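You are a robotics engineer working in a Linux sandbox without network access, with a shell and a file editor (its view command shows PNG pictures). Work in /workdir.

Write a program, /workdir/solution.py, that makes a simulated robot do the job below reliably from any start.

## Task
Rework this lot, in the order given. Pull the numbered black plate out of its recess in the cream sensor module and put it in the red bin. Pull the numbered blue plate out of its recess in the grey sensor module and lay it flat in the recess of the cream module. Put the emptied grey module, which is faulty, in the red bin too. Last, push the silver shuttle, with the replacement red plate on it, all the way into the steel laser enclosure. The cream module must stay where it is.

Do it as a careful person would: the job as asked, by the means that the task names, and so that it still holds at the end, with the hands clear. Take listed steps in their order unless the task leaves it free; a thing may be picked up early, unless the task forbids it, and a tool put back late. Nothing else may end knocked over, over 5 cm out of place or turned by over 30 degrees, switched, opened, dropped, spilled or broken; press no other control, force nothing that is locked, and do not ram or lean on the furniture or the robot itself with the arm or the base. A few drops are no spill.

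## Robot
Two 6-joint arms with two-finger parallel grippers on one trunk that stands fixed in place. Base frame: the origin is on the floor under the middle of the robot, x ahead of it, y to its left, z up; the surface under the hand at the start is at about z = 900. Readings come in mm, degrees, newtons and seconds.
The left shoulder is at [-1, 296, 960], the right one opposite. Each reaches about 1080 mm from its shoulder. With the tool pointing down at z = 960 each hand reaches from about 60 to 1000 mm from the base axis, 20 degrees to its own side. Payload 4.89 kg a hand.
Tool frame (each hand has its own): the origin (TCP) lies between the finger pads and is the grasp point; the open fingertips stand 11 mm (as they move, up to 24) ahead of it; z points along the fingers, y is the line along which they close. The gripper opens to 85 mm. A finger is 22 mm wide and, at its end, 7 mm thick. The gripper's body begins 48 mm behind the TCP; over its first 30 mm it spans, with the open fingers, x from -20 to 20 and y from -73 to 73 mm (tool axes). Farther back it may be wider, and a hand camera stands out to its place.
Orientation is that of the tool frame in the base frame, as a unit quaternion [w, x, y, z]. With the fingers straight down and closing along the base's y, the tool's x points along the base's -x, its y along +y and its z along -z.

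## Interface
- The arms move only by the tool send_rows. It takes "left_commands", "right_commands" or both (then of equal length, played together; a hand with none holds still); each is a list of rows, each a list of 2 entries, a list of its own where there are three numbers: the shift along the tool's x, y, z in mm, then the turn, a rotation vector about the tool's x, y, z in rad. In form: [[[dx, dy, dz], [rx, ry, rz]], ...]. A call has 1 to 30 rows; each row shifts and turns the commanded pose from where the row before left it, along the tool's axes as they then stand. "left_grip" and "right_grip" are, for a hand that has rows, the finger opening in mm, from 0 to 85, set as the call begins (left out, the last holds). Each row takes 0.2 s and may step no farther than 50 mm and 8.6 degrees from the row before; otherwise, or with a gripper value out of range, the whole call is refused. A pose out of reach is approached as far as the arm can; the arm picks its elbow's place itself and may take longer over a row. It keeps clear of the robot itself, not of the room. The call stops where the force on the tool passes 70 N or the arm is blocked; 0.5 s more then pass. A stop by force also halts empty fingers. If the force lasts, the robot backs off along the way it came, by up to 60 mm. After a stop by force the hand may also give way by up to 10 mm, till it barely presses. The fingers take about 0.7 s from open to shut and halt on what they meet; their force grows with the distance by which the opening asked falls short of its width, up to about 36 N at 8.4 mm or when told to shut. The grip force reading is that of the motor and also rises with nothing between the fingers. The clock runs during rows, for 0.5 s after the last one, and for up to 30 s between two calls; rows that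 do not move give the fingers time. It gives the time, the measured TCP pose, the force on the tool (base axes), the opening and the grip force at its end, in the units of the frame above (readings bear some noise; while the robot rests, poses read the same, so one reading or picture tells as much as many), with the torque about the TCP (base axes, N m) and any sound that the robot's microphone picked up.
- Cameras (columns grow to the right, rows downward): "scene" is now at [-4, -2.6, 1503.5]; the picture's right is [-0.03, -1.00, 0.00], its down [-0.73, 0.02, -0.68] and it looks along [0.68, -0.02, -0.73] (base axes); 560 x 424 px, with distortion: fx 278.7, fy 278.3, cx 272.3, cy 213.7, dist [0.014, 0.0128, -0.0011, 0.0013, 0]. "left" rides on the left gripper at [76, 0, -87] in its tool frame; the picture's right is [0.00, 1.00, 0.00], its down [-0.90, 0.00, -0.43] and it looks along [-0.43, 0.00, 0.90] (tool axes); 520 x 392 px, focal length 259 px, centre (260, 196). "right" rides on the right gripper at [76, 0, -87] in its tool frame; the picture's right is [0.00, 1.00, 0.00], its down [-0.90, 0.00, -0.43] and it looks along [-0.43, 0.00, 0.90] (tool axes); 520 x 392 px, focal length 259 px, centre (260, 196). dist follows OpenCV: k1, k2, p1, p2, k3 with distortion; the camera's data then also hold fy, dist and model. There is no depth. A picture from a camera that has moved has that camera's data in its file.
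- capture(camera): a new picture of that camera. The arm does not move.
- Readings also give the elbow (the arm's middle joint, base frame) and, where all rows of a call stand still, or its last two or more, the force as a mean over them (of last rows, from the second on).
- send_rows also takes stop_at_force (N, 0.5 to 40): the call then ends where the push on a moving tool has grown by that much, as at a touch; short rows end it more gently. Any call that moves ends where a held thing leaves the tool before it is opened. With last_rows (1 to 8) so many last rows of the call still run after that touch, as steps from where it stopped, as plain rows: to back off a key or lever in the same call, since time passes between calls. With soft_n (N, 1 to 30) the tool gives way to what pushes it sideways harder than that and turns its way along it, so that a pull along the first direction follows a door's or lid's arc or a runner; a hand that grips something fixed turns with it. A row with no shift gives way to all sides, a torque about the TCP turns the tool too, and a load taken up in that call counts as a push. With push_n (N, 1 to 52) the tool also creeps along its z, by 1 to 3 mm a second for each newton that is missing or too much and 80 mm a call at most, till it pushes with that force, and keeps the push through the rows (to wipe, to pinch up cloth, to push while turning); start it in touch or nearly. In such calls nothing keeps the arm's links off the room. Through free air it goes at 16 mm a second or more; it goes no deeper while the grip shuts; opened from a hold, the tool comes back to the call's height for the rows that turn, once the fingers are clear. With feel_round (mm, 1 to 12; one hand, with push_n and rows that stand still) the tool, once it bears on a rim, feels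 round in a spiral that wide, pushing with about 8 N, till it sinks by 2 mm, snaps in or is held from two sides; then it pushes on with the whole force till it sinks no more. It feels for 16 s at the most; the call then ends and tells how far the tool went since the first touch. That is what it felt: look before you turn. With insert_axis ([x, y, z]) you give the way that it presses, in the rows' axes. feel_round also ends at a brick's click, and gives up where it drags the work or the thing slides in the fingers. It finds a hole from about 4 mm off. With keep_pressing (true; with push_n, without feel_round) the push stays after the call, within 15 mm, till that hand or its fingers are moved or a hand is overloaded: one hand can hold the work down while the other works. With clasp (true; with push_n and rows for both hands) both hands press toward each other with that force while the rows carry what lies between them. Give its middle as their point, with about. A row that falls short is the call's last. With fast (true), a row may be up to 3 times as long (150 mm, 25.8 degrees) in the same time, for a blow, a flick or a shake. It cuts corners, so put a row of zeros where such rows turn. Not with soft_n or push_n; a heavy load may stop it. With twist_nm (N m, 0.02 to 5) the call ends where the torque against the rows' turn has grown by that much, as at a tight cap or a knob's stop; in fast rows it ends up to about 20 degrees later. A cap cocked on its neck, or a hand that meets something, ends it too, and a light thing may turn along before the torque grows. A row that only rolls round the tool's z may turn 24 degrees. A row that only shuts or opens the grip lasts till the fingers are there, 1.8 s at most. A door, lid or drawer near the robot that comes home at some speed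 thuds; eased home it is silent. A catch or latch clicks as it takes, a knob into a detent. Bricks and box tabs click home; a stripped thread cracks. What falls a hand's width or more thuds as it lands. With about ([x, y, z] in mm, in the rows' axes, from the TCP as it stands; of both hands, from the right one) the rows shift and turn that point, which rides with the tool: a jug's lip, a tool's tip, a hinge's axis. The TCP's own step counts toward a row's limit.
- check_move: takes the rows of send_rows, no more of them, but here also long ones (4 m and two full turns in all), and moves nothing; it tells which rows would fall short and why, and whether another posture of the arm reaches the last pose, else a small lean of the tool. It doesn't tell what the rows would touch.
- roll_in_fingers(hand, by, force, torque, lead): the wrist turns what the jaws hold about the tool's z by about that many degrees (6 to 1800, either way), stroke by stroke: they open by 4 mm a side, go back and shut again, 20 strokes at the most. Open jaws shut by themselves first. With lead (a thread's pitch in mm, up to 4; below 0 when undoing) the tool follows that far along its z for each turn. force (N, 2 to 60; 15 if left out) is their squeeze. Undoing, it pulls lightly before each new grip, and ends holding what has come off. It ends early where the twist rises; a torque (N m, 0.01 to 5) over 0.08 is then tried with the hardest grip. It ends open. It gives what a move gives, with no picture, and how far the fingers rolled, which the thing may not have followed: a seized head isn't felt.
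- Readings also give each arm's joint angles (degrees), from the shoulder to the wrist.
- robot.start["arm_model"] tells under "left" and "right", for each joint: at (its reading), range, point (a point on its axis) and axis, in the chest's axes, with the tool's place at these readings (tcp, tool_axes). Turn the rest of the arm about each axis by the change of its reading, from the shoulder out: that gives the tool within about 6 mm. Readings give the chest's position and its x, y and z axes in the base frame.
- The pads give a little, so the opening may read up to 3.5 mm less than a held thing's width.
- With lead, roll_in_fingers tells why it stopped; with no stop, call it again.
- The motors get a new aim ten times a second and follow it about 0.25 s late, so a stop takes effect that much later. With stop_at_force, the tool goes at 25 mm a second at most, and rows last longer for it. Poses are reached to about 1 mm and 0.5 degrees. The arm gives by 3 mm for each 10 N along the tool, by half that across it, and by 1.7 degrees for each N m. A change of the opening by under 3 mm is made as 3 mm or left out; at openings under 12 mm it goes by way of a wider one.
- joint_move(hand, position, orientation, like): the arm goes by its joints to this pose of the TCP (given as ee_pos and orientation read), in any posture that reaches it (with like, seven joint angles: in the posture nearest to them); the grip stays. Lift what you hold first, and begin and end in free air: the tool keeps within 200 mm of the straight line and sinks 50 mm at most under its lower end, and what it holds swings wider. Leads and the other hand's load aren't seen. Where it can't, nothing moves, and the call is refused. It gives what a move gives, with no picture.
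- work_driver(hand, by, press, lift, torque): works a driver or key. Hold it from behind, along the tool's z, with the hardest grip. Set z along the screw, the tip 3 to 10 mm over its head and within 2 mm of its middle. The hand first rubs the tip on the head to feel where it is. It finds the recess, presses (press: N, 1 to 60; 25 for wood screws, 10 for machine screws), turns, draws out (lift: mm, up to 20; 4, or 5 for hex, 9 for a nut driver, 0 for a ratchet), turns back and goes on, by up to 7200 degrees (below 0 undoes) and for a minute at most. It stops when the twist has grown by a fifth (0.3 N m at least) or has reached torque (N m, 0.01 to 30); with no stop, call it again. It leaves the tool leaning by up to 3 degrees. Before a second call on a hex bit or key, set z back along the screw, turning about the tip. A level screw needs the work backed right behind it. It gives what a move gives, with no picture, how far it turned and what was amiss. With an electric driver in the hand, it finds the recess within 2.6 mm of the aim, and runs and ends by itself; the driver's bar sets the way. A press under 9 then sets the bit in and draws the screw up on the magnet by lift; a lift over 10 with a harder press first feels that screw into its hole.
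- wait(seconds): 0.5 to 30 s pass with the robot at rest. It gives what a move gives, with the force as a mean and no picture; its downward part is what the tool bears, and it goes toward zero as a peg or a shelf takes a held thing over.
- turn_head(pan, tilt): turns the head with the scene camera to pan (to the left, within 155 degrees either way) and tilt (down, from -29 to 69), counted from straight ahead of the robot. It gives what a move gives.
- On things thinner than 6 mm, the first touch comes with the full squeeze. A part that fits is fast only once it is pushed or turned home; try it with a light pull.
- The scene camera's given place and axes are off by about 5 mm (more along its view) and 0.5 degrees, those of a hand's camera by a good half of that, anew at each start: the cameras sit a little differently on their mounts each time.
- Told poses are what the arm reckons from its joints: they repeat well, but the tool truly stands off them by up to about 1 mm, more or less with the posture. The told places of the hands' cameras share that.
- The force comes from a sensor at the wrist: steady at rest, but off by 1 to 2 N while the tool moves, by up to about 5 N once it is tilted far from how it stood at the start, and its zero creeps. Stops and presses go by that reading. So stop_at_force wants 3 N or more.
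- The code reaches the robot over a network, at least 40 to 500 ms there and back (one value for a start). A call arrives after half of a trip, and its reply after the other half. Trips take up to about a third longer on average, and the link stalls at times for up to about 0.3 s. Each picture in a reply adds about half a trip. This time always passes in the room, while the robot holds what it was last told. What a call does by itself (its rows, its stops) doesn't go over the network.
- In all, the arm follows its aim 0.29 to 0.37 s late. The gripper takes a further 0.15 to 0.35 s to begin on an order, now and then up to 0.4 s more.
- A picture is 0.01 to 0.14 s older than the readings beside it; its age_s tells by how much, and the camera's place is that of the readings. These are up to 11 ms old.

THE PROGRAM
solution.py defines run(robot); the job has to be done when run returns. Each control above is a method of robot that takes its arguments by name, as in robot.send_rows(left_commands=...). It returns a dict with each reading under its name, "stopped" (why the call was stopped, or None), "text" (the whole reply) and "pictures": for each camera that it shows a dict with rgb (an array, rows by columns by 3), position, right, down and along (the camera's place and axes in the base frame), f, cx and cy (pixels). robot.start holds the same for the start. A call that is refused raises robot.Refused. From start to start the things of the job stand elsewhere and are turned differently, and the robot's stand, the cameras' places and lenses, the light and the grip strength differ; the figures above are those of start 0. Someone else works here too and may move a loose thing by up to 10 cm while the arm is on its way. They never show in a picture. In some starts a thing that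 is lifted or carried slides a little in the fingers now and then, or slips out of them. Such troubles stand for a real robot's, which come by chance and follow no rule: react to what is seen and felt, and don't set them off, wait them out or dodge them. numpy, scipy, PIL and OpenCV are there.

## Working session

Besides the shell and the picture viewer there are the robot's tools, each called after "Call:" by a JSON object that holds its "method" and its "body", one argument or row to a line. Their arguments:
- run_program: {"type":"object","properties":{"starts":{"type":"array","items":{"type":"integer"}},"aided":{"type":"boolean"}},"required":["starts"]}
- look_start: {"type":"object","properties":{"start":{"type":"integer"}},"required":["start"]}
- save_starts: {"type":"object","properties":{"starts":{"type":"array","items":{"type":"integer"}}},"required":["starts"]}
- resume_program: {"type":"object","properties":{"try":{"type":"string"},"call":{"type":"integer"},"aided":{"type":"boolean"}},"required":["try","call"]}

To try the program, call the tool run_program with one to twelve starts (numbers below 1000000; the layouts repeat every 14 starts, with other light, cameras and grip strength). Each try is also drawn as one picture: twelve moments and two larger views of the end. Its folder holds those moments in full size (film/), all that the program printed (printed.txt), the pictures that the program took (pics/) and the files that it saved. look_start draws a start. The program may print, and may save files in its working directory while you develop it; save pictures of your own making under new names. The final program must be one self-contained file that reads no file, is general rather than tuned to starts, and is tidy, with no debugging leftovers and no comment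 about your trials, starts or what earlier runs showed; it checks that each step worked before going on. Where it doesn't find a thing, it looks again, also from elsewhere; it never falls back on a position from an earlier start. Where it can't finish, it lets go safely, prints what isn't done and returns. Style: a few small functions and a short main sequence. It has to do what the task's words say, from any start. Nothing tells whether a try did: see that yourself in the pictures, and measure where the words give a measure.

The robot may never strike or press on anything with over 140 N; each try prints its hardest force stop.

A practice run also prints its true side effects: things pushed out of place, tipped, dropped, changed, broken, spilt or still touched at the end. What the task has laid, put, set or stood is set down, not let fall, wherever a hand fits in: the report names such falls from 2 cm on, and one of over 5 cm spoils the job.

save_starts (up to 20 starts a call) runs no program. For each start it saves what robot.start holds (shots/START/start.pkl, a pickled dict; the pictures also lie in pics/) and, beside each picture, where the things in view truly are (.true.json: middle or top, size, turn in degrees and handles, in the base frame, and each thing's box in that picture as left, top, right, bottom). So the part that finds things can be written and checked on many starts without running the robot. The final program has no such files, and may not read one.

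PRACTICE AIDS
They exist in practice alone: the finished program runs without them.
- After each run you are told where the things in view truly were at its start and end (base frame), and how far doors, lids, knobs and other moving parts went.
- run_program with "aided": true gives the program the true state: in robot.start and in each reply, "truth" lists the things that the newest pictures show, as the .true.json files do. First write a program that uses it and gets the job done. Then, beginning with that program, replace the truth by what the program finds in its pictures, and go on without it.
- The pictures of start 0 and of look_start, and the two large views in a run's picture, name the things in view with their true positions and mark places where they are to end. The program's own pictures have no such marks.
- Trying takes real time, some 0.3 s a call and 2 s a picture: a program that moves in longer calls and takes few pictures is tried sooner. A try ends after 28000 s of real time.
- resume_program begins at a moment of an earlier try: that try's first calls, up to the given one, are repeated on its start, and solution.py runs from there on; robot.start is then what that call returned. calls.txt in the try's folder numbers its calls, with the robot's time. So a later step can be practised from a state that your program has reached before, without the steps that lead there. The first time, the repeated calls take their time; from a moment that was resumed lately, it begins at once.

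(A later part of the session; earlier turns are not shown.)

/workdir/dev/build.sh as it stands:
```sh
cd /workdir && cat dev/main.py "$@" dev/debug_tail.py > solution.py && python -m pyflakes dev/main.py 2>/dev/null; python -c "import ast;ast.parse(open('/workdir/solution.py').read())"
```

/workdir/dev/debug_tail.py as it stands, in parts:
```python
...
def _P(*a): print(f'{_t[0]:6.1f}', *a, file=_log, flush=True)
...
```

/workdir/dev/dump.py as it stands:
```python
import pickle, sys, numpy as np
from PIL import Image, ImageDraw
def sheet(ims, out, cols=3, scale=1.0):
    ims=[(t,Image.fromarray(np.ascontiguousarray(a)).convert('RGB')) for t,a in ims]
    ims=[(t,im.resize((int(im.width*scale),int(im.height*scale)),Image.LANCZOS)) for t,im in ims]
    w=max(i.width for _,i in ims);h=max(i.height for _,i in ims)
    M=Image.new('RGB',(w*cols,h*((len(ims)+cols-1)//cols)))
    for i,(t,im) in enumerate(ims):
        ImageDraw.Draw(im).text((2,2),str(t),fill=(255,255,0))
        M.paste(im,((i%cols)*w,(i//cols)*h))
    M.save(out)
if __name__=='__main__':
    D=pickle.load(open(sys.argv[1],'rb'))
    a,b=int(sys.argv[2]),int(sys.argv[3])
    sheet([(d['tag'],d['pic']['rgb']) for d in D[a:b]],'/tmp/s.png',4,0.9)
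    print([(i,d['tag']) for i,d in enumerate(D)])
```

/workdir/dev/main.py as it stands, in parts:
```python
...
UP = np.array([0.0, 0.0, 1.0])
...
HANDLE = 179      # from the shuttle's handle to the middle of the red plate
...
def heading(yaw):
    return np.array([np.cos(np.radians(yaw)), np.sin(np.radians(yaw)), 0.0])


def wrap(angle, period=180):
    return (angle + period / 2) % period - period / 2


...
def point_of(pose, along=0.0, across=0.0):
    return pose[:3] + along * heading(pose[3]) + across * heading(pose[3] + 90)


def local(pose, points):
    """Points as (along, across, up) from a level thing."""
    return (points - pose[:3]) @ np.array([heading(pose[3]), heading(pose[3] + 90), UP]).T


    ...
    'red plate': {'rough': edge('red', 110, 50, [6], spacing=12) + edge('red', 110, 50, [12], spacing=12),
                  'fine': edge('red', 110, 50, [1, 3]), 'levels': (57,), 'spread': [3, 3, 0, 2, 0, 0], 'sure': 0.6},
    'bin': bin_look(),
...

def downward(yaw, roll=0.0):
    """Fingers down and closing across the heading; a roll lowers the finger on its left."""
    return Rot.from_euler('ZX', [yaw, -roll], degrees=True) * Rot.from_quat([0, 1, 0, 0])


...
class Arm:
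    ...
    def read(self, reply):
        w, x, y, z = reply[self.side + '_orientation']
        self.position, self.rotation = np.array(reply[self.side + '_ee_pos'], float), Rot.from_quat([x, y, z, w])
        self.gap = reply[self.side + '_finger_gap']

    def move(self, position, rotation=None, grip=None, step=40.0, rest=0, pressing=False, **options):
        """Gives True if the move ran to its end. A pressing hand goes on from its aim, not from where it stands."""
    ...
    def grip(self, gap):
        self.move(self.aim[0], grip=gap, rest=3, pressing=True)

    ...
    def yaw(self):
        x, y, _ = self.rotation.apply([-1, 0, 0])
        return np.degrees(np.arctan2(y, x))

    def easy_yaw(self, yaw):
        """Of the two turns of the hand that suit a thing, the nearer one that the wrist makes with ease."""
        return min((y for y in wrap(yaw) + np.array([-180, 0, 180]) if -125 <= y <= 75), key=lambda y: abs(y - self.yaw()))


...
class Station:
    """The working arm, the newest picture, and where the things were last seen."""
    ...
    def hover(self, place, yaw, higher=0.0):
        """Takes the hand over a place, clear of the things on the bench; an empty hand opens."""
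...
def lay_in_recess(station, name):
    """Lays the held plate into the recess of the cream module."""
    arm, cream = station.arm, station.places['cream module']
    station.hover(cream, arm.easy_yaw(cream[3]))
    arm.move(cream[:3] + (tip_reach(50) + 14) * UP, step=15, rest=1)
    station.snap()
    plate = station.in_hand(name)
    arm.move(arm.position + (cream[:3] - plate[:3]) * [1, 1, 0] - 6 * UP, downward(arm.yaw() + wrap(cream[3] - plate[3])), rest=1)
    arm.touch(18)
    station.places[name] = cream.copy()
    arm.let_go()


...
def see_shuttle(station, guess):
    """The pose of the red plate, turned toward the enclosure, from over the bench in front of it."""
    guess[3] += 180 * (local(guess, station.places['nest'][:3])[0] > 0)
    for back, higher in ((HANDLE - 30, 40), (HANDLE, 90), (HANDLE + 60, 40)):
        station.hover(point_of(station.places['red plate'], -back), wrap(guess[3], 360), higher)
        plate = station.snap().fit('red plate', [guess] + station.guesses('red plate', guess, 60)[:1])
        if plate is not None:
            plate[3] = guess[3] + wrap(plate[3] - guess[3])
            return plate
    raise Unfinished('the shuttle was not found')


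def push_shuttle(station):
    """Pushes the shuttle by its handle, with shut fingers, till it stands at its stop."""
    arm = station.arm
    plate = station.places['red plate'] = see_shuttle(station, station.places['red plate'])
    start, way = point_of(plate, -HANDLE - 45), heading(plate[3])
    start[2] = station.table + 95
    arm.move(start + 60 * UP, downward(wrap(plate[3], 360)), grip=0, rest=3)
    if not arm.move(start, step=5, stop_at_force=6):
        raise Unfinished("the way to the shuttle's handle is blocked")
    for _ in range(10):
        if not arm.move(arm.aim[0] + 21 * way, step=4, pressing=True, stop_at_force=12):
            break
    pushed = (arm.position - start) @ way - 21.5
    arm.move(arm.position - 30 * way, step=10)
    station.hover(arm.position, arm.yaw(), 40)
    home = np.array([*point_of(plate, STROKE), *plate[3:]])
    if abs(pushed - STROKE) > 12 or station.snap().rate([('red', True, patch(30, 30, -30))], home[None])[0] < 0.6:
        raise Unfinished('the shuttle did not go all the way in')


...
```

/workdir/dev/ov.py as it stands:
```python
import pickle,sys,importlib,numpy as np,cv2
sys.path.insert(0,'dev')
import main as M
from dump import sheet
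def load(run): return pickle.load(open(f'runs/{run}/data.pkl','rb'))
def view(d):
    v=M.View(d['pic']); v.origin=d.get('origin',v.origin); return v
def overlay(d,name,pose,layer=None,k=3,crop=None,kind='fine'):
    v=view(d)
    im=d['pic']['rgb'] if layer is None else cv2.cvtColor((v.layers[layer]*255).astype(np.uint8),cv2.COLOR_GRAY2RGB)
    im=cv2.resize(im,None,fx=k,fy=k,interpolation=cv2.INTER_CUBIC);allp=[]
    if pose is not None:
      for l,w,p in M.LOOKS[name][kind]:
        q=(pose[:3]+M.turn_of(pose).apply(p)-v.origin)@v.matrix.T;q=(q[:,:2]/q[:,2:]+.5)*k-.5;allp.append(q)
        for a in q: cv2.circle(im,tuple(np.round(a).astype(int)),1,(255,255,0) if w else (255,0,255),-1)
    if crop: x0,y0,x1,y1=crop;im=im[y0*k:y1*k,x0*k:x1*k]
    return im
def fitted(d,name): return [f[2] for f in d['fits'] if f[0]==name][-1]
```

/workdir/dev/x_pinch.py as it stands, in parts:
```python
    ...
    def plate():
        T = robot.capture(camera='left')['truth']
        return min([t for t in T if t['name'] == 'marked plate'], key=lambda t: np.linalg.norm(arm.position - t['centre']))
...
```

```bash
cd /workdir; cut -c1-150 runs/016_start6/log.txt | grep -v "lies_in_bin black\|make_room" | tail -75
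```

```text
  46.6   #7 fit black plate [474.8 200.6 925.3  89.6   0.2   0.1] score 0.74 0.74 err [-0.2 -0.4  0.8] yaw -0.4 tilt 0
  49.9     stop touch  [460.1 200.6 941.3] gap 56.3 F [-0.3, -1.0, 0.0]
  53.5   #8 fit black plate [470.4 201.3 925.3 -90.0  -0.2  -0.5] score 0.63 0.63 err [0.4 0.3 0.8] yaw -0.0 tilt 0
  56.8     stop touch  [456.7 201.6 941.3] gap 56.3 F [-0.2, -0.5, -0.3]
  60.2   #9 fit black plate [466.8 201.4 925.4 -89.9  -0.2  -0.3] score 0.67 0.67 err [-0.2 -0.6  0.9] yaw 0.1 tilt 0
  60.2 slide_plate -> True
  60.2 rock_out 922.4393223963712 -1.0 8
  63.8     stop touch  [465.7 200.6 937.3] gap 56.3 F [-1.6, 0.2, 0.8]
  72.9 rock_out -> True
  72.9 put_in_bin black plate
  78.4   #10 fit bin [806.8 262.8 990.7 177.6   0.0   0.0] score 0.67 0.67 0.64 0.51 err [-0.2  1.8  0.7] yaw -0.4 tilt 0
  78.4   #10 fit black plate [ 806.1  268.9 1033.0  -93.3    0.4   -2.1] score 0.73 0.73 0.73 err [ 0.1 -0.1  0.5] yaw -0.3 tilt 2
  88.6     stop touch  [806.8 262.5 925.3] gap 50.0 F [-0.1, 0.2, 0.7]
  94.3   #11 fit black plate [806.3 263.0 905.3 -92.9  -0.2   2.8] score 0.43 0.43 0.43 0.24 err [-0.7  0.0 -1.2] yaw 0.1 tilt 0
  94.3   #11 fit bin [806.8 262.2 990.7 177.4   0.0   0.0] score 0.83 0.57 err [-0.2  1.2  0.7] yaw -0.6 tilt 0
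  94.3 lies_in_bin -> True
  98.1   #12 fit blue plate [639.6 -19.8 926.8  89.7   0.6  -0.3] score 0.53 0.53 0.13 0.11 err [-0.4  0.2  0.3] yaw -0.3 tilt 0
  98.1 lies_in_recess blue plate
  98.1   #12 fit cream module None score 0.18 0.18 
  98.1   #12 fit grey module [639.9 -19.3 928.1  89.8   0.0   0.0] score 0.73 0.73 err [-0.1  0.7  1.6] yaw -0.2 tilt 0
  98.1 lies_in_recess -> False
  98.1   #12 fit cream module None score 0.19 0.18 
  98.1   #12 fit grey module [639.9 -19.3 928.0  89.8   0.0   0.0] score 0.73 0.73 err [-0.1  0.7  1.5] yaw -0.2 tilt 0
  98.1 slide_plate blue plate -1.0 7.5
 103.5   #13 fit blue plate [640.1 -20.1 927.5  89.6   0.0   0.8] score 0.66 0.66 err [ 0.1 -0.1  1.0] yaw -0.4 tilt 0
 106.7     stop touch  [625.7 -20.7 943.3] gap 56.3 F [-0.2, -0.6, 0.6]
 110.3   #14 fit blue plate [632.9 -18.6 927.8 -90.5  -0.0  -0.9] score 0.58 0.58 err [-0.1  0.4  1.3] yaw -0.5 tilt 0
 110.3 slide_plate -> True
 110.3 rock_out 924.8095596590534 -1.0 11
 113.9     stop touch  [630.3 -19.6 937.6] gap 56.3 F [-0.4, 0.2, 0.1]
 123.8 rock_out -> True
 123.8 lay_in_recess blue plate
 131.0   #15 fit blue plate [474.7 202.1 952.7 -90.3  -0.6  -2.5] score 0.72 0.72 0.46 err [-0.3  0.1  0.2] yaw -0.3 tilt 2
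 134.8     stop touch  [474.4 200.7 943.4] gap 49.7 F [-0.5, 0.7, 0.1]
 140.4   #16 fit blue plate [473.9 201.7 924.4 -90.2   0.3   0.4] score 0.50 0.50 0.17 0.13 err [-0.1  0.7 -0.1] yaw -0.2 tilt 0
 140.4 lies_in_recess blue plate
 140.4   #16 fit cream module [474.1 201.9 924.4 -90.4   0.0   0.0] score 0.60 0.60 err [ 0.1  0.9 -0.1] yaw -0.4 tilt 0
 140.4 slide_plate blue plate -1.0 0
 145.2   #17 fit blue plate [474.4 201.6 925.5 -90.2  -0.1  -0.8] score 0.67 0.67 err [0.4 0.6 1.0] yaw -0.2 tilt 0
 145.2 slide_plate -> True
 145.2 lies_in_recess -> True
 149.8   #18 fit grey module [639.7 -19.2 928.5 -90.2   0.0   0.0] score 0.73 0.73 0.36 0.33 err [-0.3  0.8  2.0] yaw -0.2 tilt 0
 149.8 lies_in_bin grey module
 149.8   #18 fit bin None score 0.00 0.00 
 149.8 lies_in_bin -> False
 149.8 take_module grey module
 149.8 drag_clear grey module
 149.8 drag_clear -> False
 154.4   #19 fit grey module [639.9 -18.8 928.6 -90.2   0.0   0.0] score 0.77 err [-0.1  1.2  2.1] yaw -0.2 tilt 0
 158.3 take_module -> True
 158.3 put_in_bin grey module
 160.2     stop stopped in row 6 (left hand): the held thing left the tool; the comman  [ 640.0  -19.3 1044.7] gap 40.2 F [-0.6, 0.5, -1.8]
 160.2 put_in_bin RAISED Slipped()
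 162.0   #20 fit grey module [620.4 -18.5 928.4  89.7   0.0   0.0] score 0.70 0.37 0.37 0.32 err [0.4 1.5 1.9] yaw -0.3 tilt 0
 163.8   #21 fit grey module [620.1 -18.7 928.6  89.7   0.0   0.0] score 0.73 0.73 0.37 0.32 err [0.1 1.3 2.1] yaw -0.3 tilt 0
 163.8 lies_in_bin grey module
 163.8   #21 fit bin None score 0.00 0.00 
 163.8 lies_in_bin -> False
 163.8 take_module grey module
 163.8 drag_clear grey module
 163.8 drag_clear -> False
 168.6   #22 fit grey module [620.5 -18.6 928.2  89.7   0.0   0.0] score 0.75 err [0.5 1.4 1.7] yaw -0.3 tilt 0
 172.6 take_module -> True
 172.6 put_in_bin grey module
 178.3   #23 fit bin [805.6 262.2 991.4 177.5   0.0   0.0] score 0.56 0.56 0.54 0.53 err [-1.4  1.2  1.4] yaw -0.5 tilt 0
 178.3   #23 fit grey module [ 796.6  264.9 1037.2   -2.3    0.0    0.0] score 0.60 0.60 0.53 err [-1.4  0.9  0.7] yaw -0.3 tilt 0
 187.8     stop touch  [807.7 261.7 943.5] gap 53.9 F [0.0, -0.1, -1.3]
 193.5   #24 fit grey module [806.6 262.0 934.9  -3.0   0.0   0.0] score 0.68 0.68 0.34 0.32 err [-1.4 -0.0  1.4] yaw 0.0 tilt 0
 193.5 lies_in_bin grey module
 193.5   #24 fit bin [803.6 262.2 991.6 177.6   0.0   0.0] score 0.61 0.61 err [-3.4  1.2  1.6] yaw -0.4 tilt 0
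 193.5 lies_in_bin -> True
 193.5 push_shuttle
 197.7   #25 fit red plate [ 658.0 -319.2  957.0  270.1    0.0    0.0] score 0.75 0.74 err [-2.0  0.8  0.0] yaw 0.1 tilt 0
 224.1 push_shuttle RAISED Unfinished('the shuttle did not go all the way in')
 224.1 withdraw
```

View /workdir/runs/016_start6/film.png

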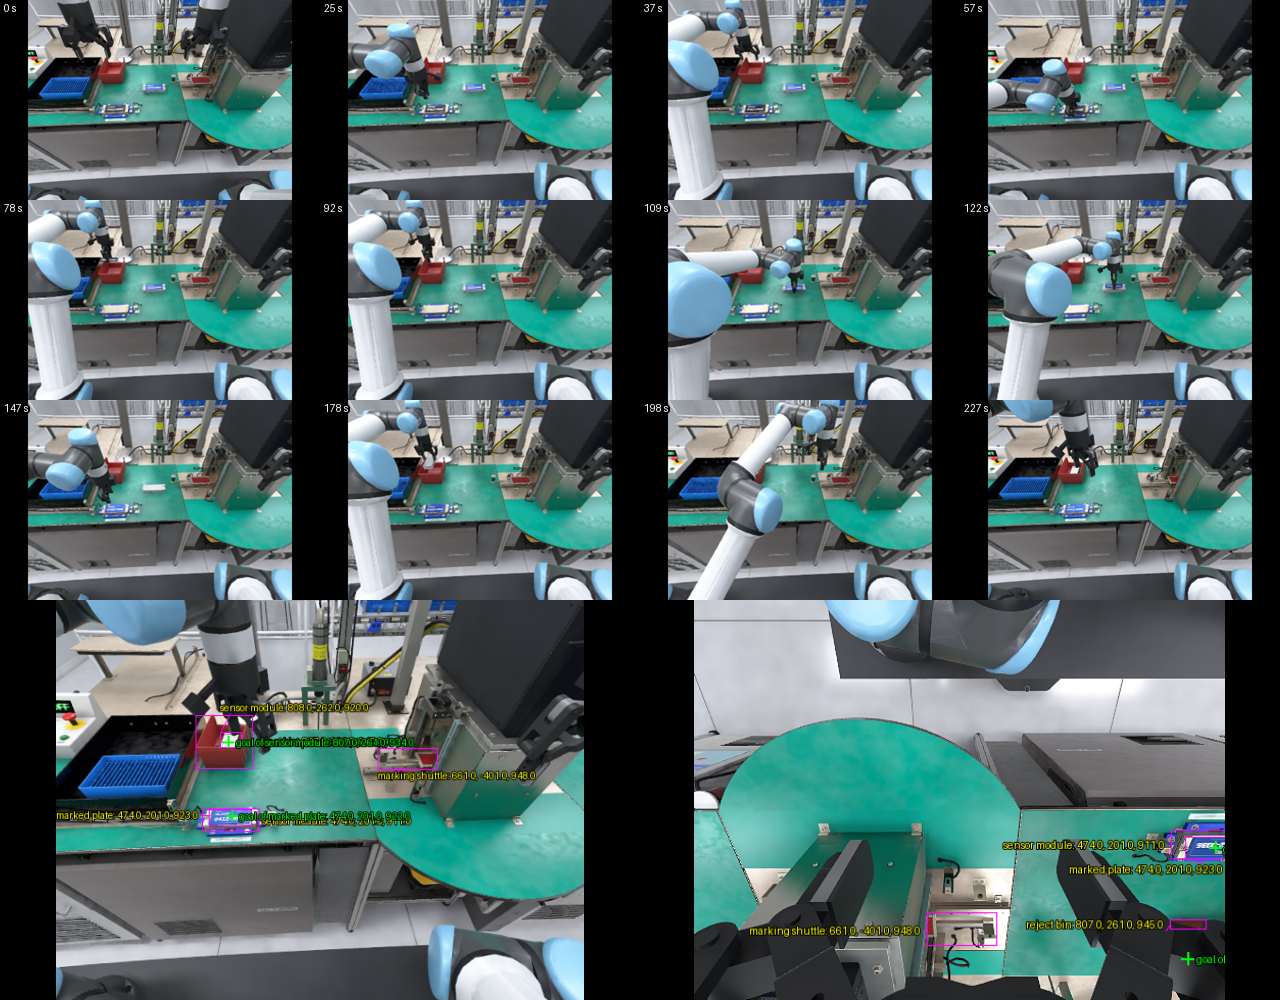

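```bash
cd /workdir; tail -22 runs/016_start6/calls.txt; cat > dev/x_push.py <<'E'

def run(robot):
    st = Station(robot); arm = st.arm
    orig = robot.send_rows
    def sr(**k):
        r = orig(**k); _P(r['left_ee_pos'], r['left_ft_force'], r['stopped'], r['left_joint angles'], r['left_elbow'], [l for l in r['text'].split('\n') if 'short' in l or 'reach' in l]); return r
    robot.send_rows = sr
    st.places['red plate'] = np.array([658, -319, 957, 270., 0, 0]); st.places['nest'] = np.array([475, 201, 914, 90., 0, 0])
    try: push_shuttle(st)
    except Unfinished as e: print(e)
E
sh dev/build.sh dev/x_push.py; grep -n "193" runs/016_start6/calls.txt
```

```text
109 189.8 s send_rows
110 191.7 s send_rows
111 193.5 s send_rows
112 193.6 s capture
113 197.7 s send_rows
114 197.8 s capture
115 200.0 s send_rows
116 203.1 s send_rows
117 205.1 s send_rows
118 207.0 s send_rows
119 209.0 s send_rows
120 210.9 s send_rows
121 212.9 s send_rows
122 214.8 s send_rows
123 216.2 s send_rows
124 217.3 s send_rows
125 218.5 s send_rows
126 219.6 s send_rows
127 221.0 s send_rows
128 222.5 s send_rows
129 224.1 s send_rows
130 227.2 s send_rows
111:111 193.5 s send_rows
112:112 193.6 s capture
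```

Call:
{"method": "resume_program", "body": {
  "try": "016_start6",
  "call": 111,
  "aided": true
}}

```text
start 6: the program ran to its end; ended at 200 s after 6 calls; force stops 0; side effects: none; picture: runs/017_start6/film.png
truly, at the start (base frame, mm): marked plate middle [475.0, 201.0, 923.0], turned -90.0 degrees; reject bin middle [807.0, 261.0, 945.0], turned 88.0 degrees; marked plate middle [640.0, -20.0, 925.0], turned -90.0 degrees; recess of the cream module top [475.0, 201.0, 922.0], turned -90.0 degrees; sensor module middle [640.0, -20.0, 913.0], turned -90.0 degrees; marking shuttle middle [661.0, -284.0, 948.0], slid to 150.0 (shut 0.0, open 150.0); sensor module middle [475.0, 201.0, 911.0], turned -90.0 degrees; laser shutter middle [664.0, -381.0, 1098.0], slid to 99.2 (shut 0.0, open 100.0); blank plate middle [660.0, -320.0, 955.0], turned -90.0 degrees
truly, at the end (base frame, mm): reject bin middle [807.0, 261.0, 945.0], turned 88.0 degrees; marked plate middle [474.0, 201.0, 923.0], turned -90.0 degrees; recess of the cream module top [474.0, 201.0, 922.0], turned -90.0 degrees; sensor module middle [808.0, 262.0, 920.0], turned -3.0 degrees; marking shuttle middle [661.0, -284.0, 948.0], slid to 150.0 (shut 0.0, open 150.0); sensor module middle [474.0, 201.0, 911.0], turned -90.0 degrees; blank plate middle [660.0, -320.0, 955.0], turned -90.0 degrees; electric screwdriver middle [925.0, -69.0, 1102.0], turned -90.0 degrees; laser shutter middle [664.0, -381.0, 1098.0], slid to 99.2 (shut 0.0, open 100.0)
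truly, parts that move: marking shuttle slides from 0 (shut) to 150 (open) mm: 150 at the start, 150 to 150 on the way, 150 at the end; laser shutter slides from 0 (shut) to 100 (open) mm: 99.2 at the start, 99.2 to 99.2 on the way, 99.2 at the end
the shuttle was not found
```

```bash
cd /workdir; cut -c1-330 runs/017_start6/log.txt
```

```text
   0.0 push_shuttle
 196.9 [659.1, -170.2, 1085.1] [-0.3, 0.9, -0.8] None [35.5, 62.3, 0.0, 2.0, 64.5, 90.2, -54.7] [363.0, 195.9, 1156.9] []
 196.9   #0 fit red plate None score 0.55 0.55 
 198.4 [657.3, -143.8, 1125.0] [-0.3, -0.2, -0.9] None [33.9, 59.3, 0.0, 1.8, 61.4, 89.7, -55.8] [359.8, 211.0, 1177.0] ['left hand out of reach, approached as far as the arm can: row 2 (row 2: joint 3 at its end (1 is at the shoulder); short by 10.0 mm and 0.0 degrees)']
 198.4   #1 fit red plate None score 0.58 0.58 
 200.2 [657.8, -79.3, 1085.3] [-0.5, 0.1, -0.2] None [30.0, 40.9, 0.0, 42.4, 83.3, 90.2, -60.1] [297.1, 275.1, 1281.1] []
 200.2   #2 fit red plate None score 0.56 0.56 
 200.2 push_shuttle RAISED Unfinished('the shuttle was not found')
```

```bash
cd /workdir; python - <<'E'
import sys; sys.path.insert(0,'dev')
from ov import *
D=load('017_start6')
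print([t for t in D[2]['truth'] if 'shuttle' in t['name'] or 'shutter' in t['name']])
E=load('016_start6')
sheet([('a',D[0]['pic']['rgb']),('b',D[2]['pic']['rgb']),('scene',E[1]['pic']['rgb'][60:260,290:560])],'/tmp/a.png',3,1.3)
E
grep -n "shuttle" dev/aided1.py | head
```

```text
[{'name': 'marking shuttle', 'centre': [661.0, -284.0, 948.0], 'handles': [[661.0, -141.0, 975.0]], 'moves': 'slides', 'axis': [0.0, 1.0, 0.0], 'now': 150.0, 'shut_open': [0.0, 150.0]}, {'name': 'laser shutter', 'centre': [664.0, -381.0, 1098.0], 'handles': [[672.0, -357.0, 1126.0]], 'moves': 'slides', 'axis': [0.0, 0.0, 1.0], 'now': 99.2, 'shut_open': [0.0, 100.0]}]
142:    s = known['marking shuttle']; h = np.array(s['handles'][0]); p = np.array(known['blank plate']['centre'])
143:    go([520, 60, 1150], down(-90)); look('shuttle far')
144:    go(h + [0, 0, 110]); look('shuttle 1'); go(h + [0, -90, 110]); look('shuttle 2')
150:    go(L.pos + [0, 30, 0], step=10); go(L.pos + [0, 30, 90], grip=85); look('shuttle in'); P('shuttle', known['marking shuttle']['now'])
```

View /tmp/a.png

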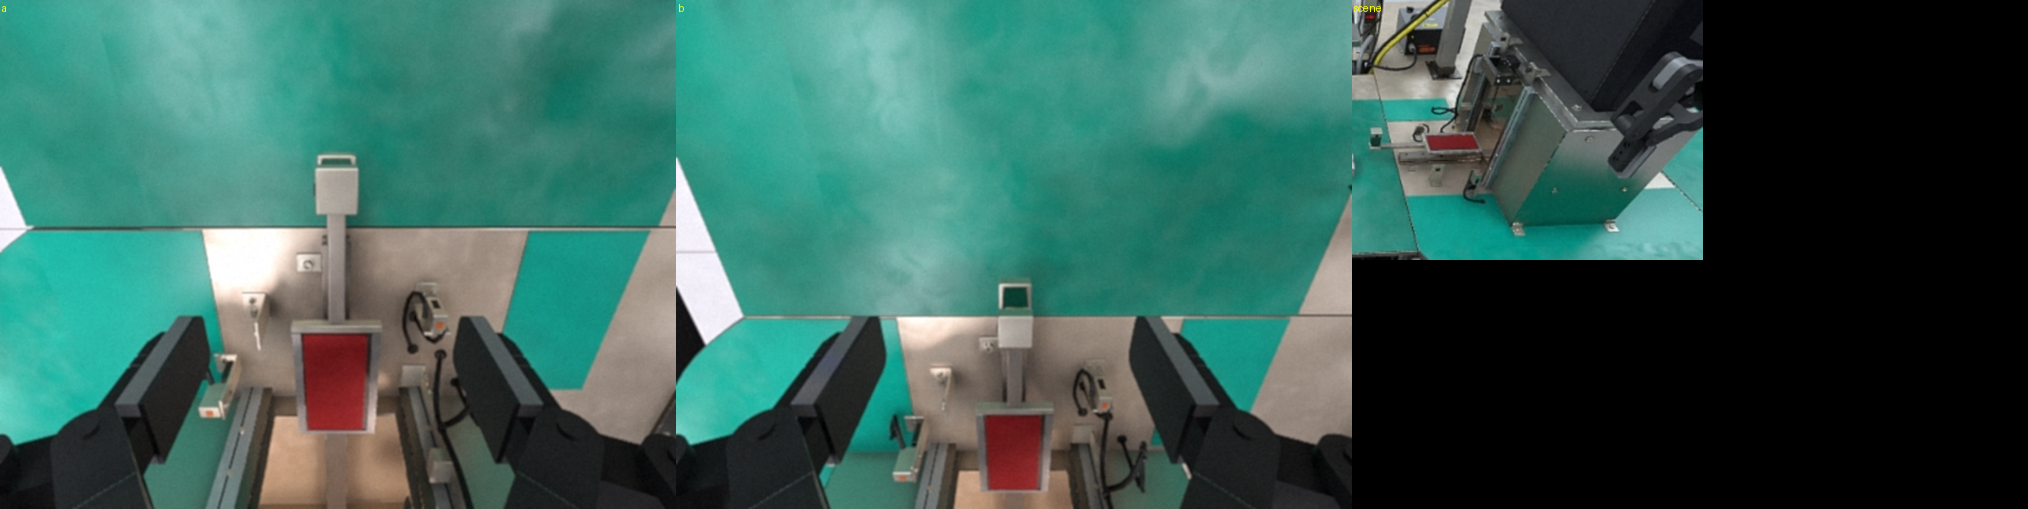

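```bash
cd /workdir; python - <<'E'
s=open('dev/main.py').read()
def rep(a,b,n=1):
    global s
    assert s.count(a)==n,(s.count(a),a)
    s=s.replace(a,b)
rep("""def downward(yaw, roll=0.0):
    \"\"\"Fingers down and closing across the heading; a roll lowers the finger on its left.\"\"\"
    return Rot.from_euler('ZX', [yaw, -roll], degrees=True) * Rot.from_quat([0, 1, 0, 0])""",
"""def downward(yaw, roll=0.0, lean=0.0):
    \"\"\"Fingers down and closing across the heading; a roll lowers the finger on its left, a lean points both forward.\"\"\"
    return Rot.from_euler('ZYX', [yaw, -lean, -roll], degrees=True) * Rot.from_quat([0, 1, 0, 0])""")
rep("""'spread': [3, 3, 0, 2, 0, 0], 'sure': 0.6}""","""'spread': [3, 3, 0, 2, 0, 0], 'sure': 0.5}""")
rep("""((HANDLE - 30, 40), (HANDLE, 90), (HANDLE + 60, 40))""","""((HANDLE, 20), (HANDLE + 30, 70), (HANDLE + 60, 20))""")
rep("""    \"\"\"Pushes the shuttle by its handle, with shut fingers, till it stands at its stop.\"\"\"""",
"""    \"\"\"Pushes the shuttle by its handle till it stands at its stop; the shut fingers lean forward, for reach.\"\"\"""")
rep("""    start, way = point_of(plate, -HANDLE - 45), heading(plate[3])
    start[2] = station.table + 95
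    arm.move(start + 60 * UP, downward(wrap(plate[3], 360)), grip=0, rest=3)""",
"""    start, way = point_of(plate, -HANDLE - 55), heading(plate[3])
    start[2] = station.table + 90
    arm.move(start + 60 * UP, downward(plate[3], lean=25), grip=0, rest=3)""")
rep("""    pushed = (arm.position - start) @ way - 21.5
    arm.move(arm.position - 30 * way, step=10)
    station.hover(arm.position, arm.yaw(), 40)
""","""    pushed = (arm.position - start) @ way - 22
    arm.move(arm.position - 30 * way, step=10)
    station.hover(point_of(plate, -HANDLE + 30), arm.yaw(), 20)
""")
open('dev/main.py','w').write(s)
E
sh dev/build.sh dev/x_push.py
```

```text
(no output)
```

Call:
{"method": "resume_program", "body": {
  "try": "016_start6",
  "call": 111,
  "aided": true
}}

```text
start 6: the program ran to its end; ended at 224 s after 17 calls; force stops 0; side effects: none; picture: runs/018_start6/film.png
truly, at the start (base frame, mm): marked plate middle [475.0, 201.0, 923.0], turned -90.0 degrees; reject bin middle [807.0, 261.0, 945.0], turned 88.0 degrees; marked plate middle [640.0, -20.0, 925.0], turned -90.0 degrees; recess of the cream module top [475.0, 201.0, 922.0], turned -90.0 degrees; sensor module middle [640.0, -20.0, 913.0], turned -90.0 degrees; marking shuttle middle [661.0, -284.0, 948.0], slid to 150.0 (shut 0.0, open 150.0); sensor module middle [475.0, 201.0, 911.0], turned -90.0 degrees; laser shutter middle [664.0, -381.0, 1098.0], slid to 99.2 (shut 0.0, open 100.0); blank plate middle [660.0, -320.0, 955.0], turned -90.0 degrees
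truly, at the end (base frame, mm): reject bin middle [807.0, 261.0, 945.0], turned 88.0 degrees; marked plate middle [474.0, 201.0, 923.0], turned -90.0 degrees; recess of the cream module top [474.0, 201.0, 922.0], turned -90.0 degrees; sensor module middle [808.0, 262.0, 920.0], turned -3.0 degrees; marking shuttle middle [661.0, -434.0, 948.0], slid to -0.0 (shut 0.0, open 150.0); sensor module middle [474.0, 201.0, 911.0], turned -90.0 degrees; laser shutter middle [664.0, -381.0, 1098.0], slid to 99.2 (shut 0.0, open 100.0); electric screwdriver middle [925.0, -69.0, 1102.0], turned -90.0 degrees; blank plate middle [660.0, -470.0, 955.0], turned -90.0 degrees
truly, parts that move: marking shuttle slides from 0 (shut) to 150 (open) mm: 150 at the start, -0 to 150 on the way, -0 at the end; laser shutter slides from 0 (shut) to 100 (open) mm: 99.2 at the start, 99.2 to 99.2 on the way, 99.2 at the end; right lid screw of the grey module turns from 0 (shut) to 1800 (open) degrees: 0 at the start, 0 to 0 on the way, 0 at the end; left lid screw of the grey module turns from 0 (shut) to 1800 (open) degrees: 0 at the start, 0 to 0 on the way, 0 at the end
```

```bash
cd /workdir; cut -c1-230 runs/018_start6/log.txt; python - <<'E'
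import sys; sys.path.insert(0,'dev')
from ov import *
D=load('018_start6')
sheet([(d['n'],d['pic']['rgb']) for d in D],'/tmp/a.png',3,1.2)
E
```

```text
   0.0 push_shuttle
 196.7 [659.3, -140.0, 1064.7] [0.3, 0.7, -1.2] None [33.7, 49.3, 0.0, 30.6, 80.3, 90.2, -56.3] [324.0, 234.9, 1236.9] []
 196.7   #0 fit red plate [ 654.5 -322.2  957.0  270.1    0.0    0.0] score 0.53 0.53 err [-5.5 -2.2  0.0] yaw 0.1 tilt 0
 199.1 [654.3, -88.7, 1050.0] [0.7, -0.6, -0.6] None [23.6, 31.9, 0.0, 68.2, 110.2, 67.1, -64.3] [262.9, 323.8, 1320.9] []
 202.5 [654.2, -88.1, 989.5] [0.5, 0.2, -0.7] None [23.6, 33.7, 0.0, 74.6, 119.1, 67.3, -63.8] [273.1, 319.1, 1314.1] []
 204.4 [654.3, -108.8, 989.5] [1.0, 0.3, -1.1] None [25.2, 35.4, 0.0, 72.0, 118.8, 67.7, -62.2] [280.1, 309.0, 1306.1] []
 206.4 [653.9, -129.5, 989.8] [1.0, 1.6, -0.3] None [26.7, 37.2, 0.0, 69.2, 118.3, 68.0, -60.6] [285.8, 299.0, 1298.8] []
 208.3 [654.7, -150.9, 989.7] [1.3, 1.5, -0.6] None [28.1, 39.2, 0.0, 65.9, 117.6, 68.3, -59.1] [293.8, 287.1, 1288.9] []
 210.3 [654.7, -172.2, 988.9] [0.3, 1.0, -0.3] None [29.5, 41.3, 0.0, 62.5, 116.9, 68.6, -57.6] [301.2, 275.9, 1278.9] []
 212.2 [654.3, -193.3, 989.2] [1.4, 1.4, -0.3] None [30.9, 43.4, 0.0, 59.0, 115.9, 68.9, -56.1] [307.3, 263.9, 1269.1] []
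 214.2 [654.5, -214.3, 989.6] [1.4, 0.8, -0.3] None [32.2, 45.7, 0.0, 55.0, 114.7, 69.3, -54.8] [313.0, 252.1, 1256.9] []
 216.1 [654.5, -235.7, 988.9] [1.3, 1.6, 0.0] None [33.5, 48.1, 0.0, 50.7, 113.4, 69.6, -53.4] [319.9, 238.9, 1243.9] []
 218.1 [654.1, -257.4, 989.2] [0.8, 0.3, -0.5] None [34.8, 50.9, 0.0, 45.8, 111.7, 69.9, -52.1] [327.0, 226.1, 1228.1] []
 219.5     stop touch ['heard: click'] [ 655.4 -260.0  989.3] gap 0.0 F [0.6, 1.3, -0.3]
 219.5 [655.4, -260.0, 989.3] [0.6, 1.3, -0.3] stopped in row 4 (left hand): the force on the tool changed by as much as was asked; the commanded pose now lies on the row's line, as far along as the tool got [34.9, 51.3, 0.0, 44.9
 221.1 [654.5, -230.5, 989.0] [0.7, -1.7, -0.6] None [33.2, 47.5, 0.0, 51.9, 113.9, 69.4, -53.8] [318.0, 243.0, 1247.0] []
 222.4 [654.6, -230.5, 1045.1] [0.4, 0.1, -0.6] None [33.2, 46.5, 0.0, 45.3, 106.3, 69.5, -53.7] [313.9, 245.0, 1252.0] []
 224.2 [654.7, -173.2, 1064.6] [-0.3, 0.3, -1.0] None [35.8, 55.5, 0.0, 19.0, 74.9, 90.2, -53.9] [340.0, 210.0, 1201.0] []
```

View /tmp/a.png

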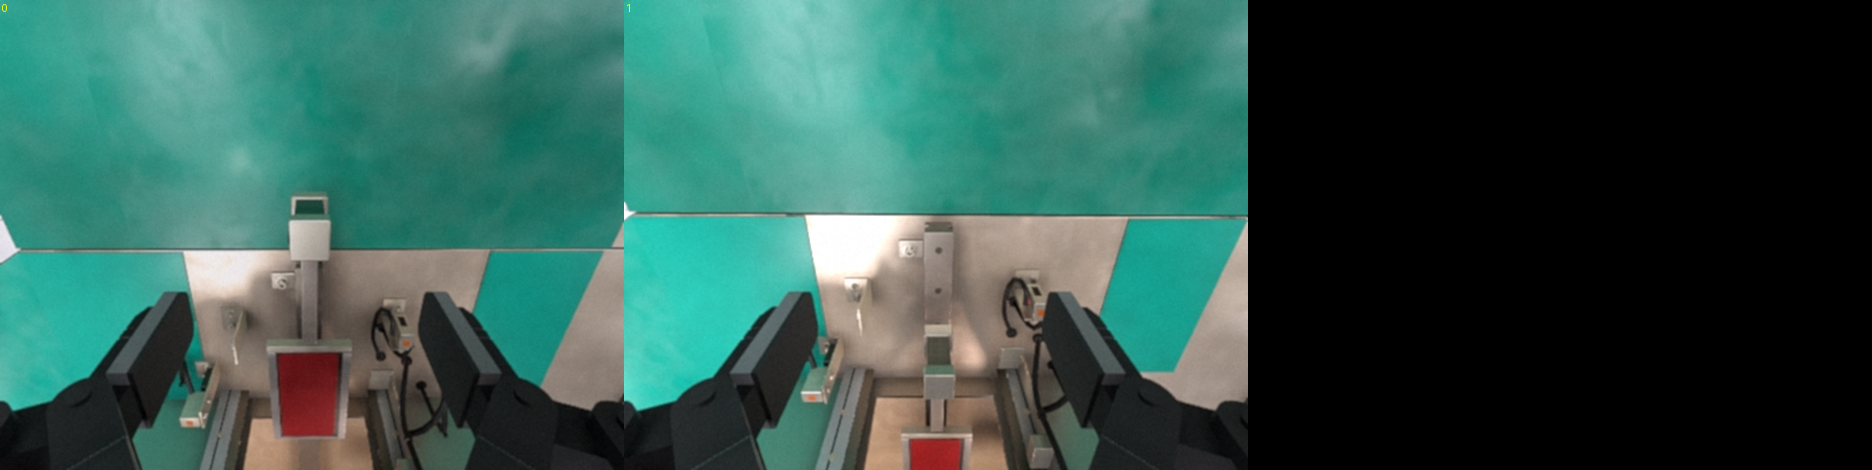

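```bash
cd /workdir; python - <<'E'
s=open('dev/main.py').read()
def rep(a,b,n=1):
    global s
    assert s.count(a)==n,(s.count(a),a)
    s=s.replace(a,b)
rep("""    station.hover(point_of(plate, -HANDLE + 30), arm.yaw(), 20)
""","""    arm.move(arm.position + 90 * UP, grip=85, step=25, rest=2)
""")
rep("""    \"\"\"Lays the held plate into the recess of the cream module.\"\"\"
    arm, cream = station.arm, station.places['cream module']
    station.hover(cream, arm.easy_yaw(cream[3]))
""","""    \"\"\"Lays the held plate into the recess of the cream module, coming from its end and not over the bin.\"\"\"
    arm, cream = station.arm, station.places['cream module']
    for place in (point_of(cream, np.clip(local(cream, arm.position)[0], -130, 130)), cream):
        station.hover(place, arm.easy_yaw(cream[3]))
""")
open('dev/main.py','w').write(s)
E
cat > dev/x_stress.py <<'E'

TRIES = 30
_rng = np.random.default_rng()
_drops = {'black plate': 4, 'blue plate': 3, 'grey module': 2}
def _dropping(put, goal):
    def g(station, name):
        arm = station.arm
        if _drops[name] <= 0:
            return put(station, name)
        _drops[name] -= 1
        home = station.__dict__.setdefault('_h' + name, arm.position.copy())
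        to = station.places[goal]
        for _ in range(50):
            f = _rng.uniform(0.05, 1)
            if goal == 'bin':
                p = home + f * (to[:3] - home)
                if (np.abs(local(to, p))[:2] - [99, 70]).max() > 25: break
                p = home
            else:
                way = point_of(to, np.clip(local(to, home)[0], -130, 130))
                p = home + 2 * f * (way - home) if f < .5 else way + (2 * f - 1) * (to[:3] - way)
                break
        yaw0 = arm.easy_yaw(-90)
        station.hover(p, yaw0 + f * wrap(to[3] + 90 * (name == 'black plate') - yaw0))
        arm.loaded = False; arm.grip(70)
        _P('=== DROPPED', name, p, round(f, 2))
        raise Slipped
    g.__name__ = put.__name__
    return g
put_in_bin = _dropping(put_in_bin, 'bin'); lay_in_recess = _dropping(lay_in_recess, 'cream module')
E
sh dev/build.sh dev/x_stress.py
cat > dev/brief.sh <<'E'
for r in "$@"; do echo "## $r"; grep -v "lies_in\|make_room$\|make_room -> False\|fit bin None\|drag_clear -> False\|drag_clear [bg]\|stop touch\|module None\|slide_plate b\|rock_out 9\|pinch_up$\|take_module g" runs/$r/log.txt | sed -E 's/ score ([0-9.]+)[0-9. ]*/ s \1 /; s/ +/ /g' | cut -c1-130; done
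E
```

```text
(no output)
```

Call:
{"method": "run_program", "body": {
  "starts": [101,105,111],
  "aided": true
}}

```text
start 101: the program ran to its end; ended at 817 s after 302 calls; force stops 0; side effects: marked was dropped, not set down; marked plate was let fall 12 cm into its place; picture: runs/019_start101/film.png
truly, at the start (base frame, mm): marked plate middle [425.0, 251.0, 923.0], turned -90.0 degrees; reject bin middle [785.0, 136.0, 945.0], turned 19.0 degrees; marked plate middle [590.0, 30.0, 925.0], turned -90.0 degrees; recess of the cream module top [425.0, 251.0, 922.0], turned -90.0 degrees; sensor module middle [590.0, 30.0, 913.0], turned -90.0 degrees; marking shuttle middle [611.0, -234.0, 948.0], slid to 150.0 (shut 0.0, open 150.0); sensor module middle [425.0, 251.0, 911.0], turned -90.0 degrees; laser shutter middle [614.0, -331.0, 1098.0], slid to 99.2 (shut 0.0, open 100.0)
truly, at the end (base frame, mm): marked plate middle [532.0, 218.0, 901.0], turned -101.0 degrees; reject bin middle [785.0, 136.0, 945.0], turned 19.0 degrees; marked plate middle [590.0, 30.0, 925.0], turned -90.0 degrees; recess of the cream module top [424.0, 251.0, 922.0], turned -90.0 degrees; sensor module middle [590.0, 30.0, 913.0], turned -90.0 degrees; marking shuttle middle [611.0, -234.0, 948.0], slid to 150.0 (shut 0.0, open 150.0); sensor module middle [424.0, 251.0, 911.0], turned -90.0 degrees; right lid screw of the cream module middle [424.0, 187.0, 928.0], turned to 0.0 degrees (shut 0.0, open 1800.0); left lid screw of the grey module middle [590.0, 94.0, 930.0], turned to 0.0 degrees (shut 0.0, open 1800.0); right lid screw of the grey module middle [590.0, -34.0, 930.0], turned to 0.0 degrees (shut 0.0, open 1800.0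); left lid screw of the cream module middle [424.0, 315.0, 928.0], turned to 0.0 degrees (shut 0.0, open 1800.0); laser shutter middle [614.0, -331.0, 1098.0], slid to 99.2 (shut 0.0, open 100.0); electric screwdriver middle [875.0, -19.0, 1102.0], turned -90.0 degrees
truly, parts that move: marking shuttle slides from 0 (shut) to 150 (open) mm: 150 at the start, 150 to 150 on the way, 150 at the end; laser shutter slides from 0 (shut) to 100 (open) mm: 99.2 at the start, 99.2 to 99.2 on the way, 99.2 at the end; right lid screw of the cream module turns from 0 (shut) to 1800 (open) degrees: 0 at the start, 0 to 0 on the way, 0 at the end; left lid screw of the cream module turns from 0 (shut) to 1800 (open) degrees: 0 at the start, 0 to 0 on the way, 0 at the end; right lid screw of the grey module turns from 0 (shut) to 1800 (open) degrees: 0 at the start, 0 to 0 on the way, 0 at the end; left lid screw of the grey module turns from 0 (shut) to 1800 (open) degrees: 0 at the start, 0 to 0 on the way, 0 at the end
Stopped: the black plate could not be put in its place. Not done: black plate into the bin; blue plate into the cream module; grey module into the bin; shuttle into the enclosure.

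start 105: the program ran to its end; ended at 847 s after 309 calls; force stops 0; side effects: marked was dropped, not set down; marked plate was let fall 11 cm into its place; picture: runs/019_start105/film.png
truly, at the start (base frame, mm): marked plate middle [475.0, 301.0, 923.0], turned -90.0 degrees; reject bin middle [702.0, 280.0, 945.0], turned 167.0 degrees; marked plate middle [640.0, 80.0, 925.0], turned -90.0 degrees; recess of the cream module top [475.0, 301.0, 922.0], turned -90.0 degrees; sensor module middle [640.0, 80.0, 913.0], turned -90.0 degrees; marking shuttle middle [661.0, -184.0, 948.0], slid to 150.0 (shut 0.0, open 150.0); sensor module middle [475.0, 301.0, 911.0], turned -90.0 degrees; left lid screw of the cream module middle [475.0, 365.0, 928.0], turned to 0.0 degrees (shut 0.0, open 1800.0); right lid screw of the cream module middle [475.0, 237.0, 928.0], turned to 0.0 degrees (shut 0.0, open 1800.0); laser shutter middle [664.0, -281.0, 1098.0], slid to 99.2 (shut 0.0, open 100.0); blue slotted tray middle [647.0, 617.0, 930.0], turned -90.0 degrees; left lid screw of the grey module middle [640.0, 144.0, 930.0], turned to 0.0 degrees (shut 0.0, open 1800.0); black feed box middle [729.0, 637.0, 935.0], turned -90.0 degrees; blank plate middle [660.0, -220.0, 955.0], turned -90.0 degrees; right lid screw of the grey module middle [640.0, 16.0, 930.0], turned to 0.0 degrees (shut 0.0, open 1800.0)
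truly, at the end (base frame, mm): marked plate middle [560.0, 339.0, 901.0], turned -88.0 degrees; reject bin middle [702.0, 280.0, 945.0], turned 167.0 degrees; marked plate middle [640.0, 80.0, 925.0], turned -90.0 degrees; recess of the cream module top [474.0, 301.0, 922.0], turned -90.0 degrees; sensor module middle [640.0, 80.0, 913.0], turned -90.0 degrees; marking shuttle middle [661.0, -184.0, 948.0], slid to 150.0 (shut 0.0, open 150.0); sensor module middle [474.0, 301.0, 911.0], turned -90.0 degrees; right lid screw of the cream module middle [474.0, 237.0, 928.0], turned to 0.0 degrees (shut 0.0, open 1800.0); left lid screw of the cream module middle [475.0, 365.0, 928.0], turned to 0.0 degrees (shut 0.0, open 1800.0); laser shutter middle [664.0, -281.0, 1098.0], slid to 99.2 (shut 0.0, open 100.0)
truly, parts that move: marking shuttle slides from 0 (shut) to 150 (open) mm: 150 at the start, 150 to 150 on the way, 150 at the end; left lid screw of the cream module turns from 0 (shut) to 1800 (open) degrees: 0 at the start, 0 to 0 on the way, 0 at the end; right lid screw of the cream module turns from 0 (shut) to 1800 (open) degrees: 0 at the start, 0 to 0 on the way, 0 at the end; laser shutter slides from 0 (shut) to 100 (open) mm: 99.2 at the start, 99.2 to 99.2 on the way, 99.2 at the end; left lid screw of the grey module turns from 0 (shut) to 1800 (open) degrees: 0 at the start, 0 to 0 on the way, 0 at the end; right lid screw of the grey module turns from 0 (shut) to 1800 (open) degrees: 0 at the start, 0 to 0 on the way, 0 at the end
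Stopped: the black plate could not be put in its place. Not done: black plate into the bin; blue plate into the cream module; grey module into the bin; shuttle into the enclosure.

start 111: the program ran to its end; ended at 632 s after 313 calls; force stops 1, the hardest at 82 N; side effects: none; picture: runs/019_start111/film.png
truly, at the start (base frame, mm): marked plate middle [475.0, 251.0, 923.0], turned -90.0 degrees; reject bin middle [641.0, 247.0, 945.0], turned 71.0 degrees; marked plate middle [640.0, 30.0, 925.0], turned -90.0 degrees; recess of the cream module top [475.0, 251.0, 922.0], turned -90.0 degrees; sensor module middle [640.0, 30.0, 913.0], turned -90.0 degrees; marking shuttle middle [661.0, -234.0, 948.0], slid to 150.0 (shut 0.0, open 150.0); sensor module middle [475.0, 251.0, 911.0], turned -90.0 degrees; left lid screw of the cream module middle [475.0, 315.0, 928.0], turned to 0.0 degrees (shut 0.0, open 1800.0); right lid screw of the cream module middle [475.0, 187.0, 928.0], turned to 0.0 degrees (shut 0.0, open 1800.0); laser shutter middle [664.0, -331.0, 1098.0], slid to 99.2 (shut 0.0, open 100.0); blank plate middle [660.0, -270.0, 955.0], turned -90.0 degrees
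truly, at the end (base frame, mm): marked plate middle [545.0, 363.0, 905.0], turned -93.0 degrees; reject bin middle [677.0, 241.0, 945.0], turned 75.0 degrees; marked plate middle [640.0, 30.0, 925.0], turned -90.0 degrees; recess of the cream module top [476.0, 251.0, 922.0], turned -91.0 degrees; sensor module middle [640.0, 30.0, 913.0], turned -90.0 degrees; marking shuttle middle [661.0, -234.0, 948.0], slid to 150.0 (shut 0.0, open 150.0); sensor module middle [476.0, 251.0, 911.0], turned -91.0 degrees; right lid screw of the cream module middle [475.0, 187.0, 928.0], turned to 0.0 degrees (shut 0.0, open 1800.0); left lid screw of the cream module middle [476.0, 315.0, 928.0], turned to 0.0 degrees (shut 0.0, open 1800.0)
truly, parts that move: marking shuttle slides from 0 (shut) to 150 (open) mm: 150 at the start, 150 to 150 on the way, 150 at the end; left lid screw of the cream module turns from 0 (shut) to 1800 (open) degrees: 0 at the start, 0 to 0 on the way, 0 at the end; right lid screw of the cream module turns from 0 (shut) to 1800 (open) degrees: 0 at the start, 0 to 0 on the way, 0 at the end; laser shutter slides from 0 (shut) to 100 (open) mm: 99.2 at the start, 99.2 to 99.2 on the way, 99.2 at the end; left lid screw of the grey module turns from 0 (shut) to 1800 (open) degrees: 0 at the start, 0 to 0 on the way, 0 at the end; right lid screw of the grey module turns from 0 (shut) to 1800 (open) degrees: 0 at the start, 0 to 0 on the way, 0 at the end
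Stopped: the black plate could not be put in its place. Not done: black plate into the bin; blue plate into the cream module; grey module into the bin; shuttle into the enclosure.
```

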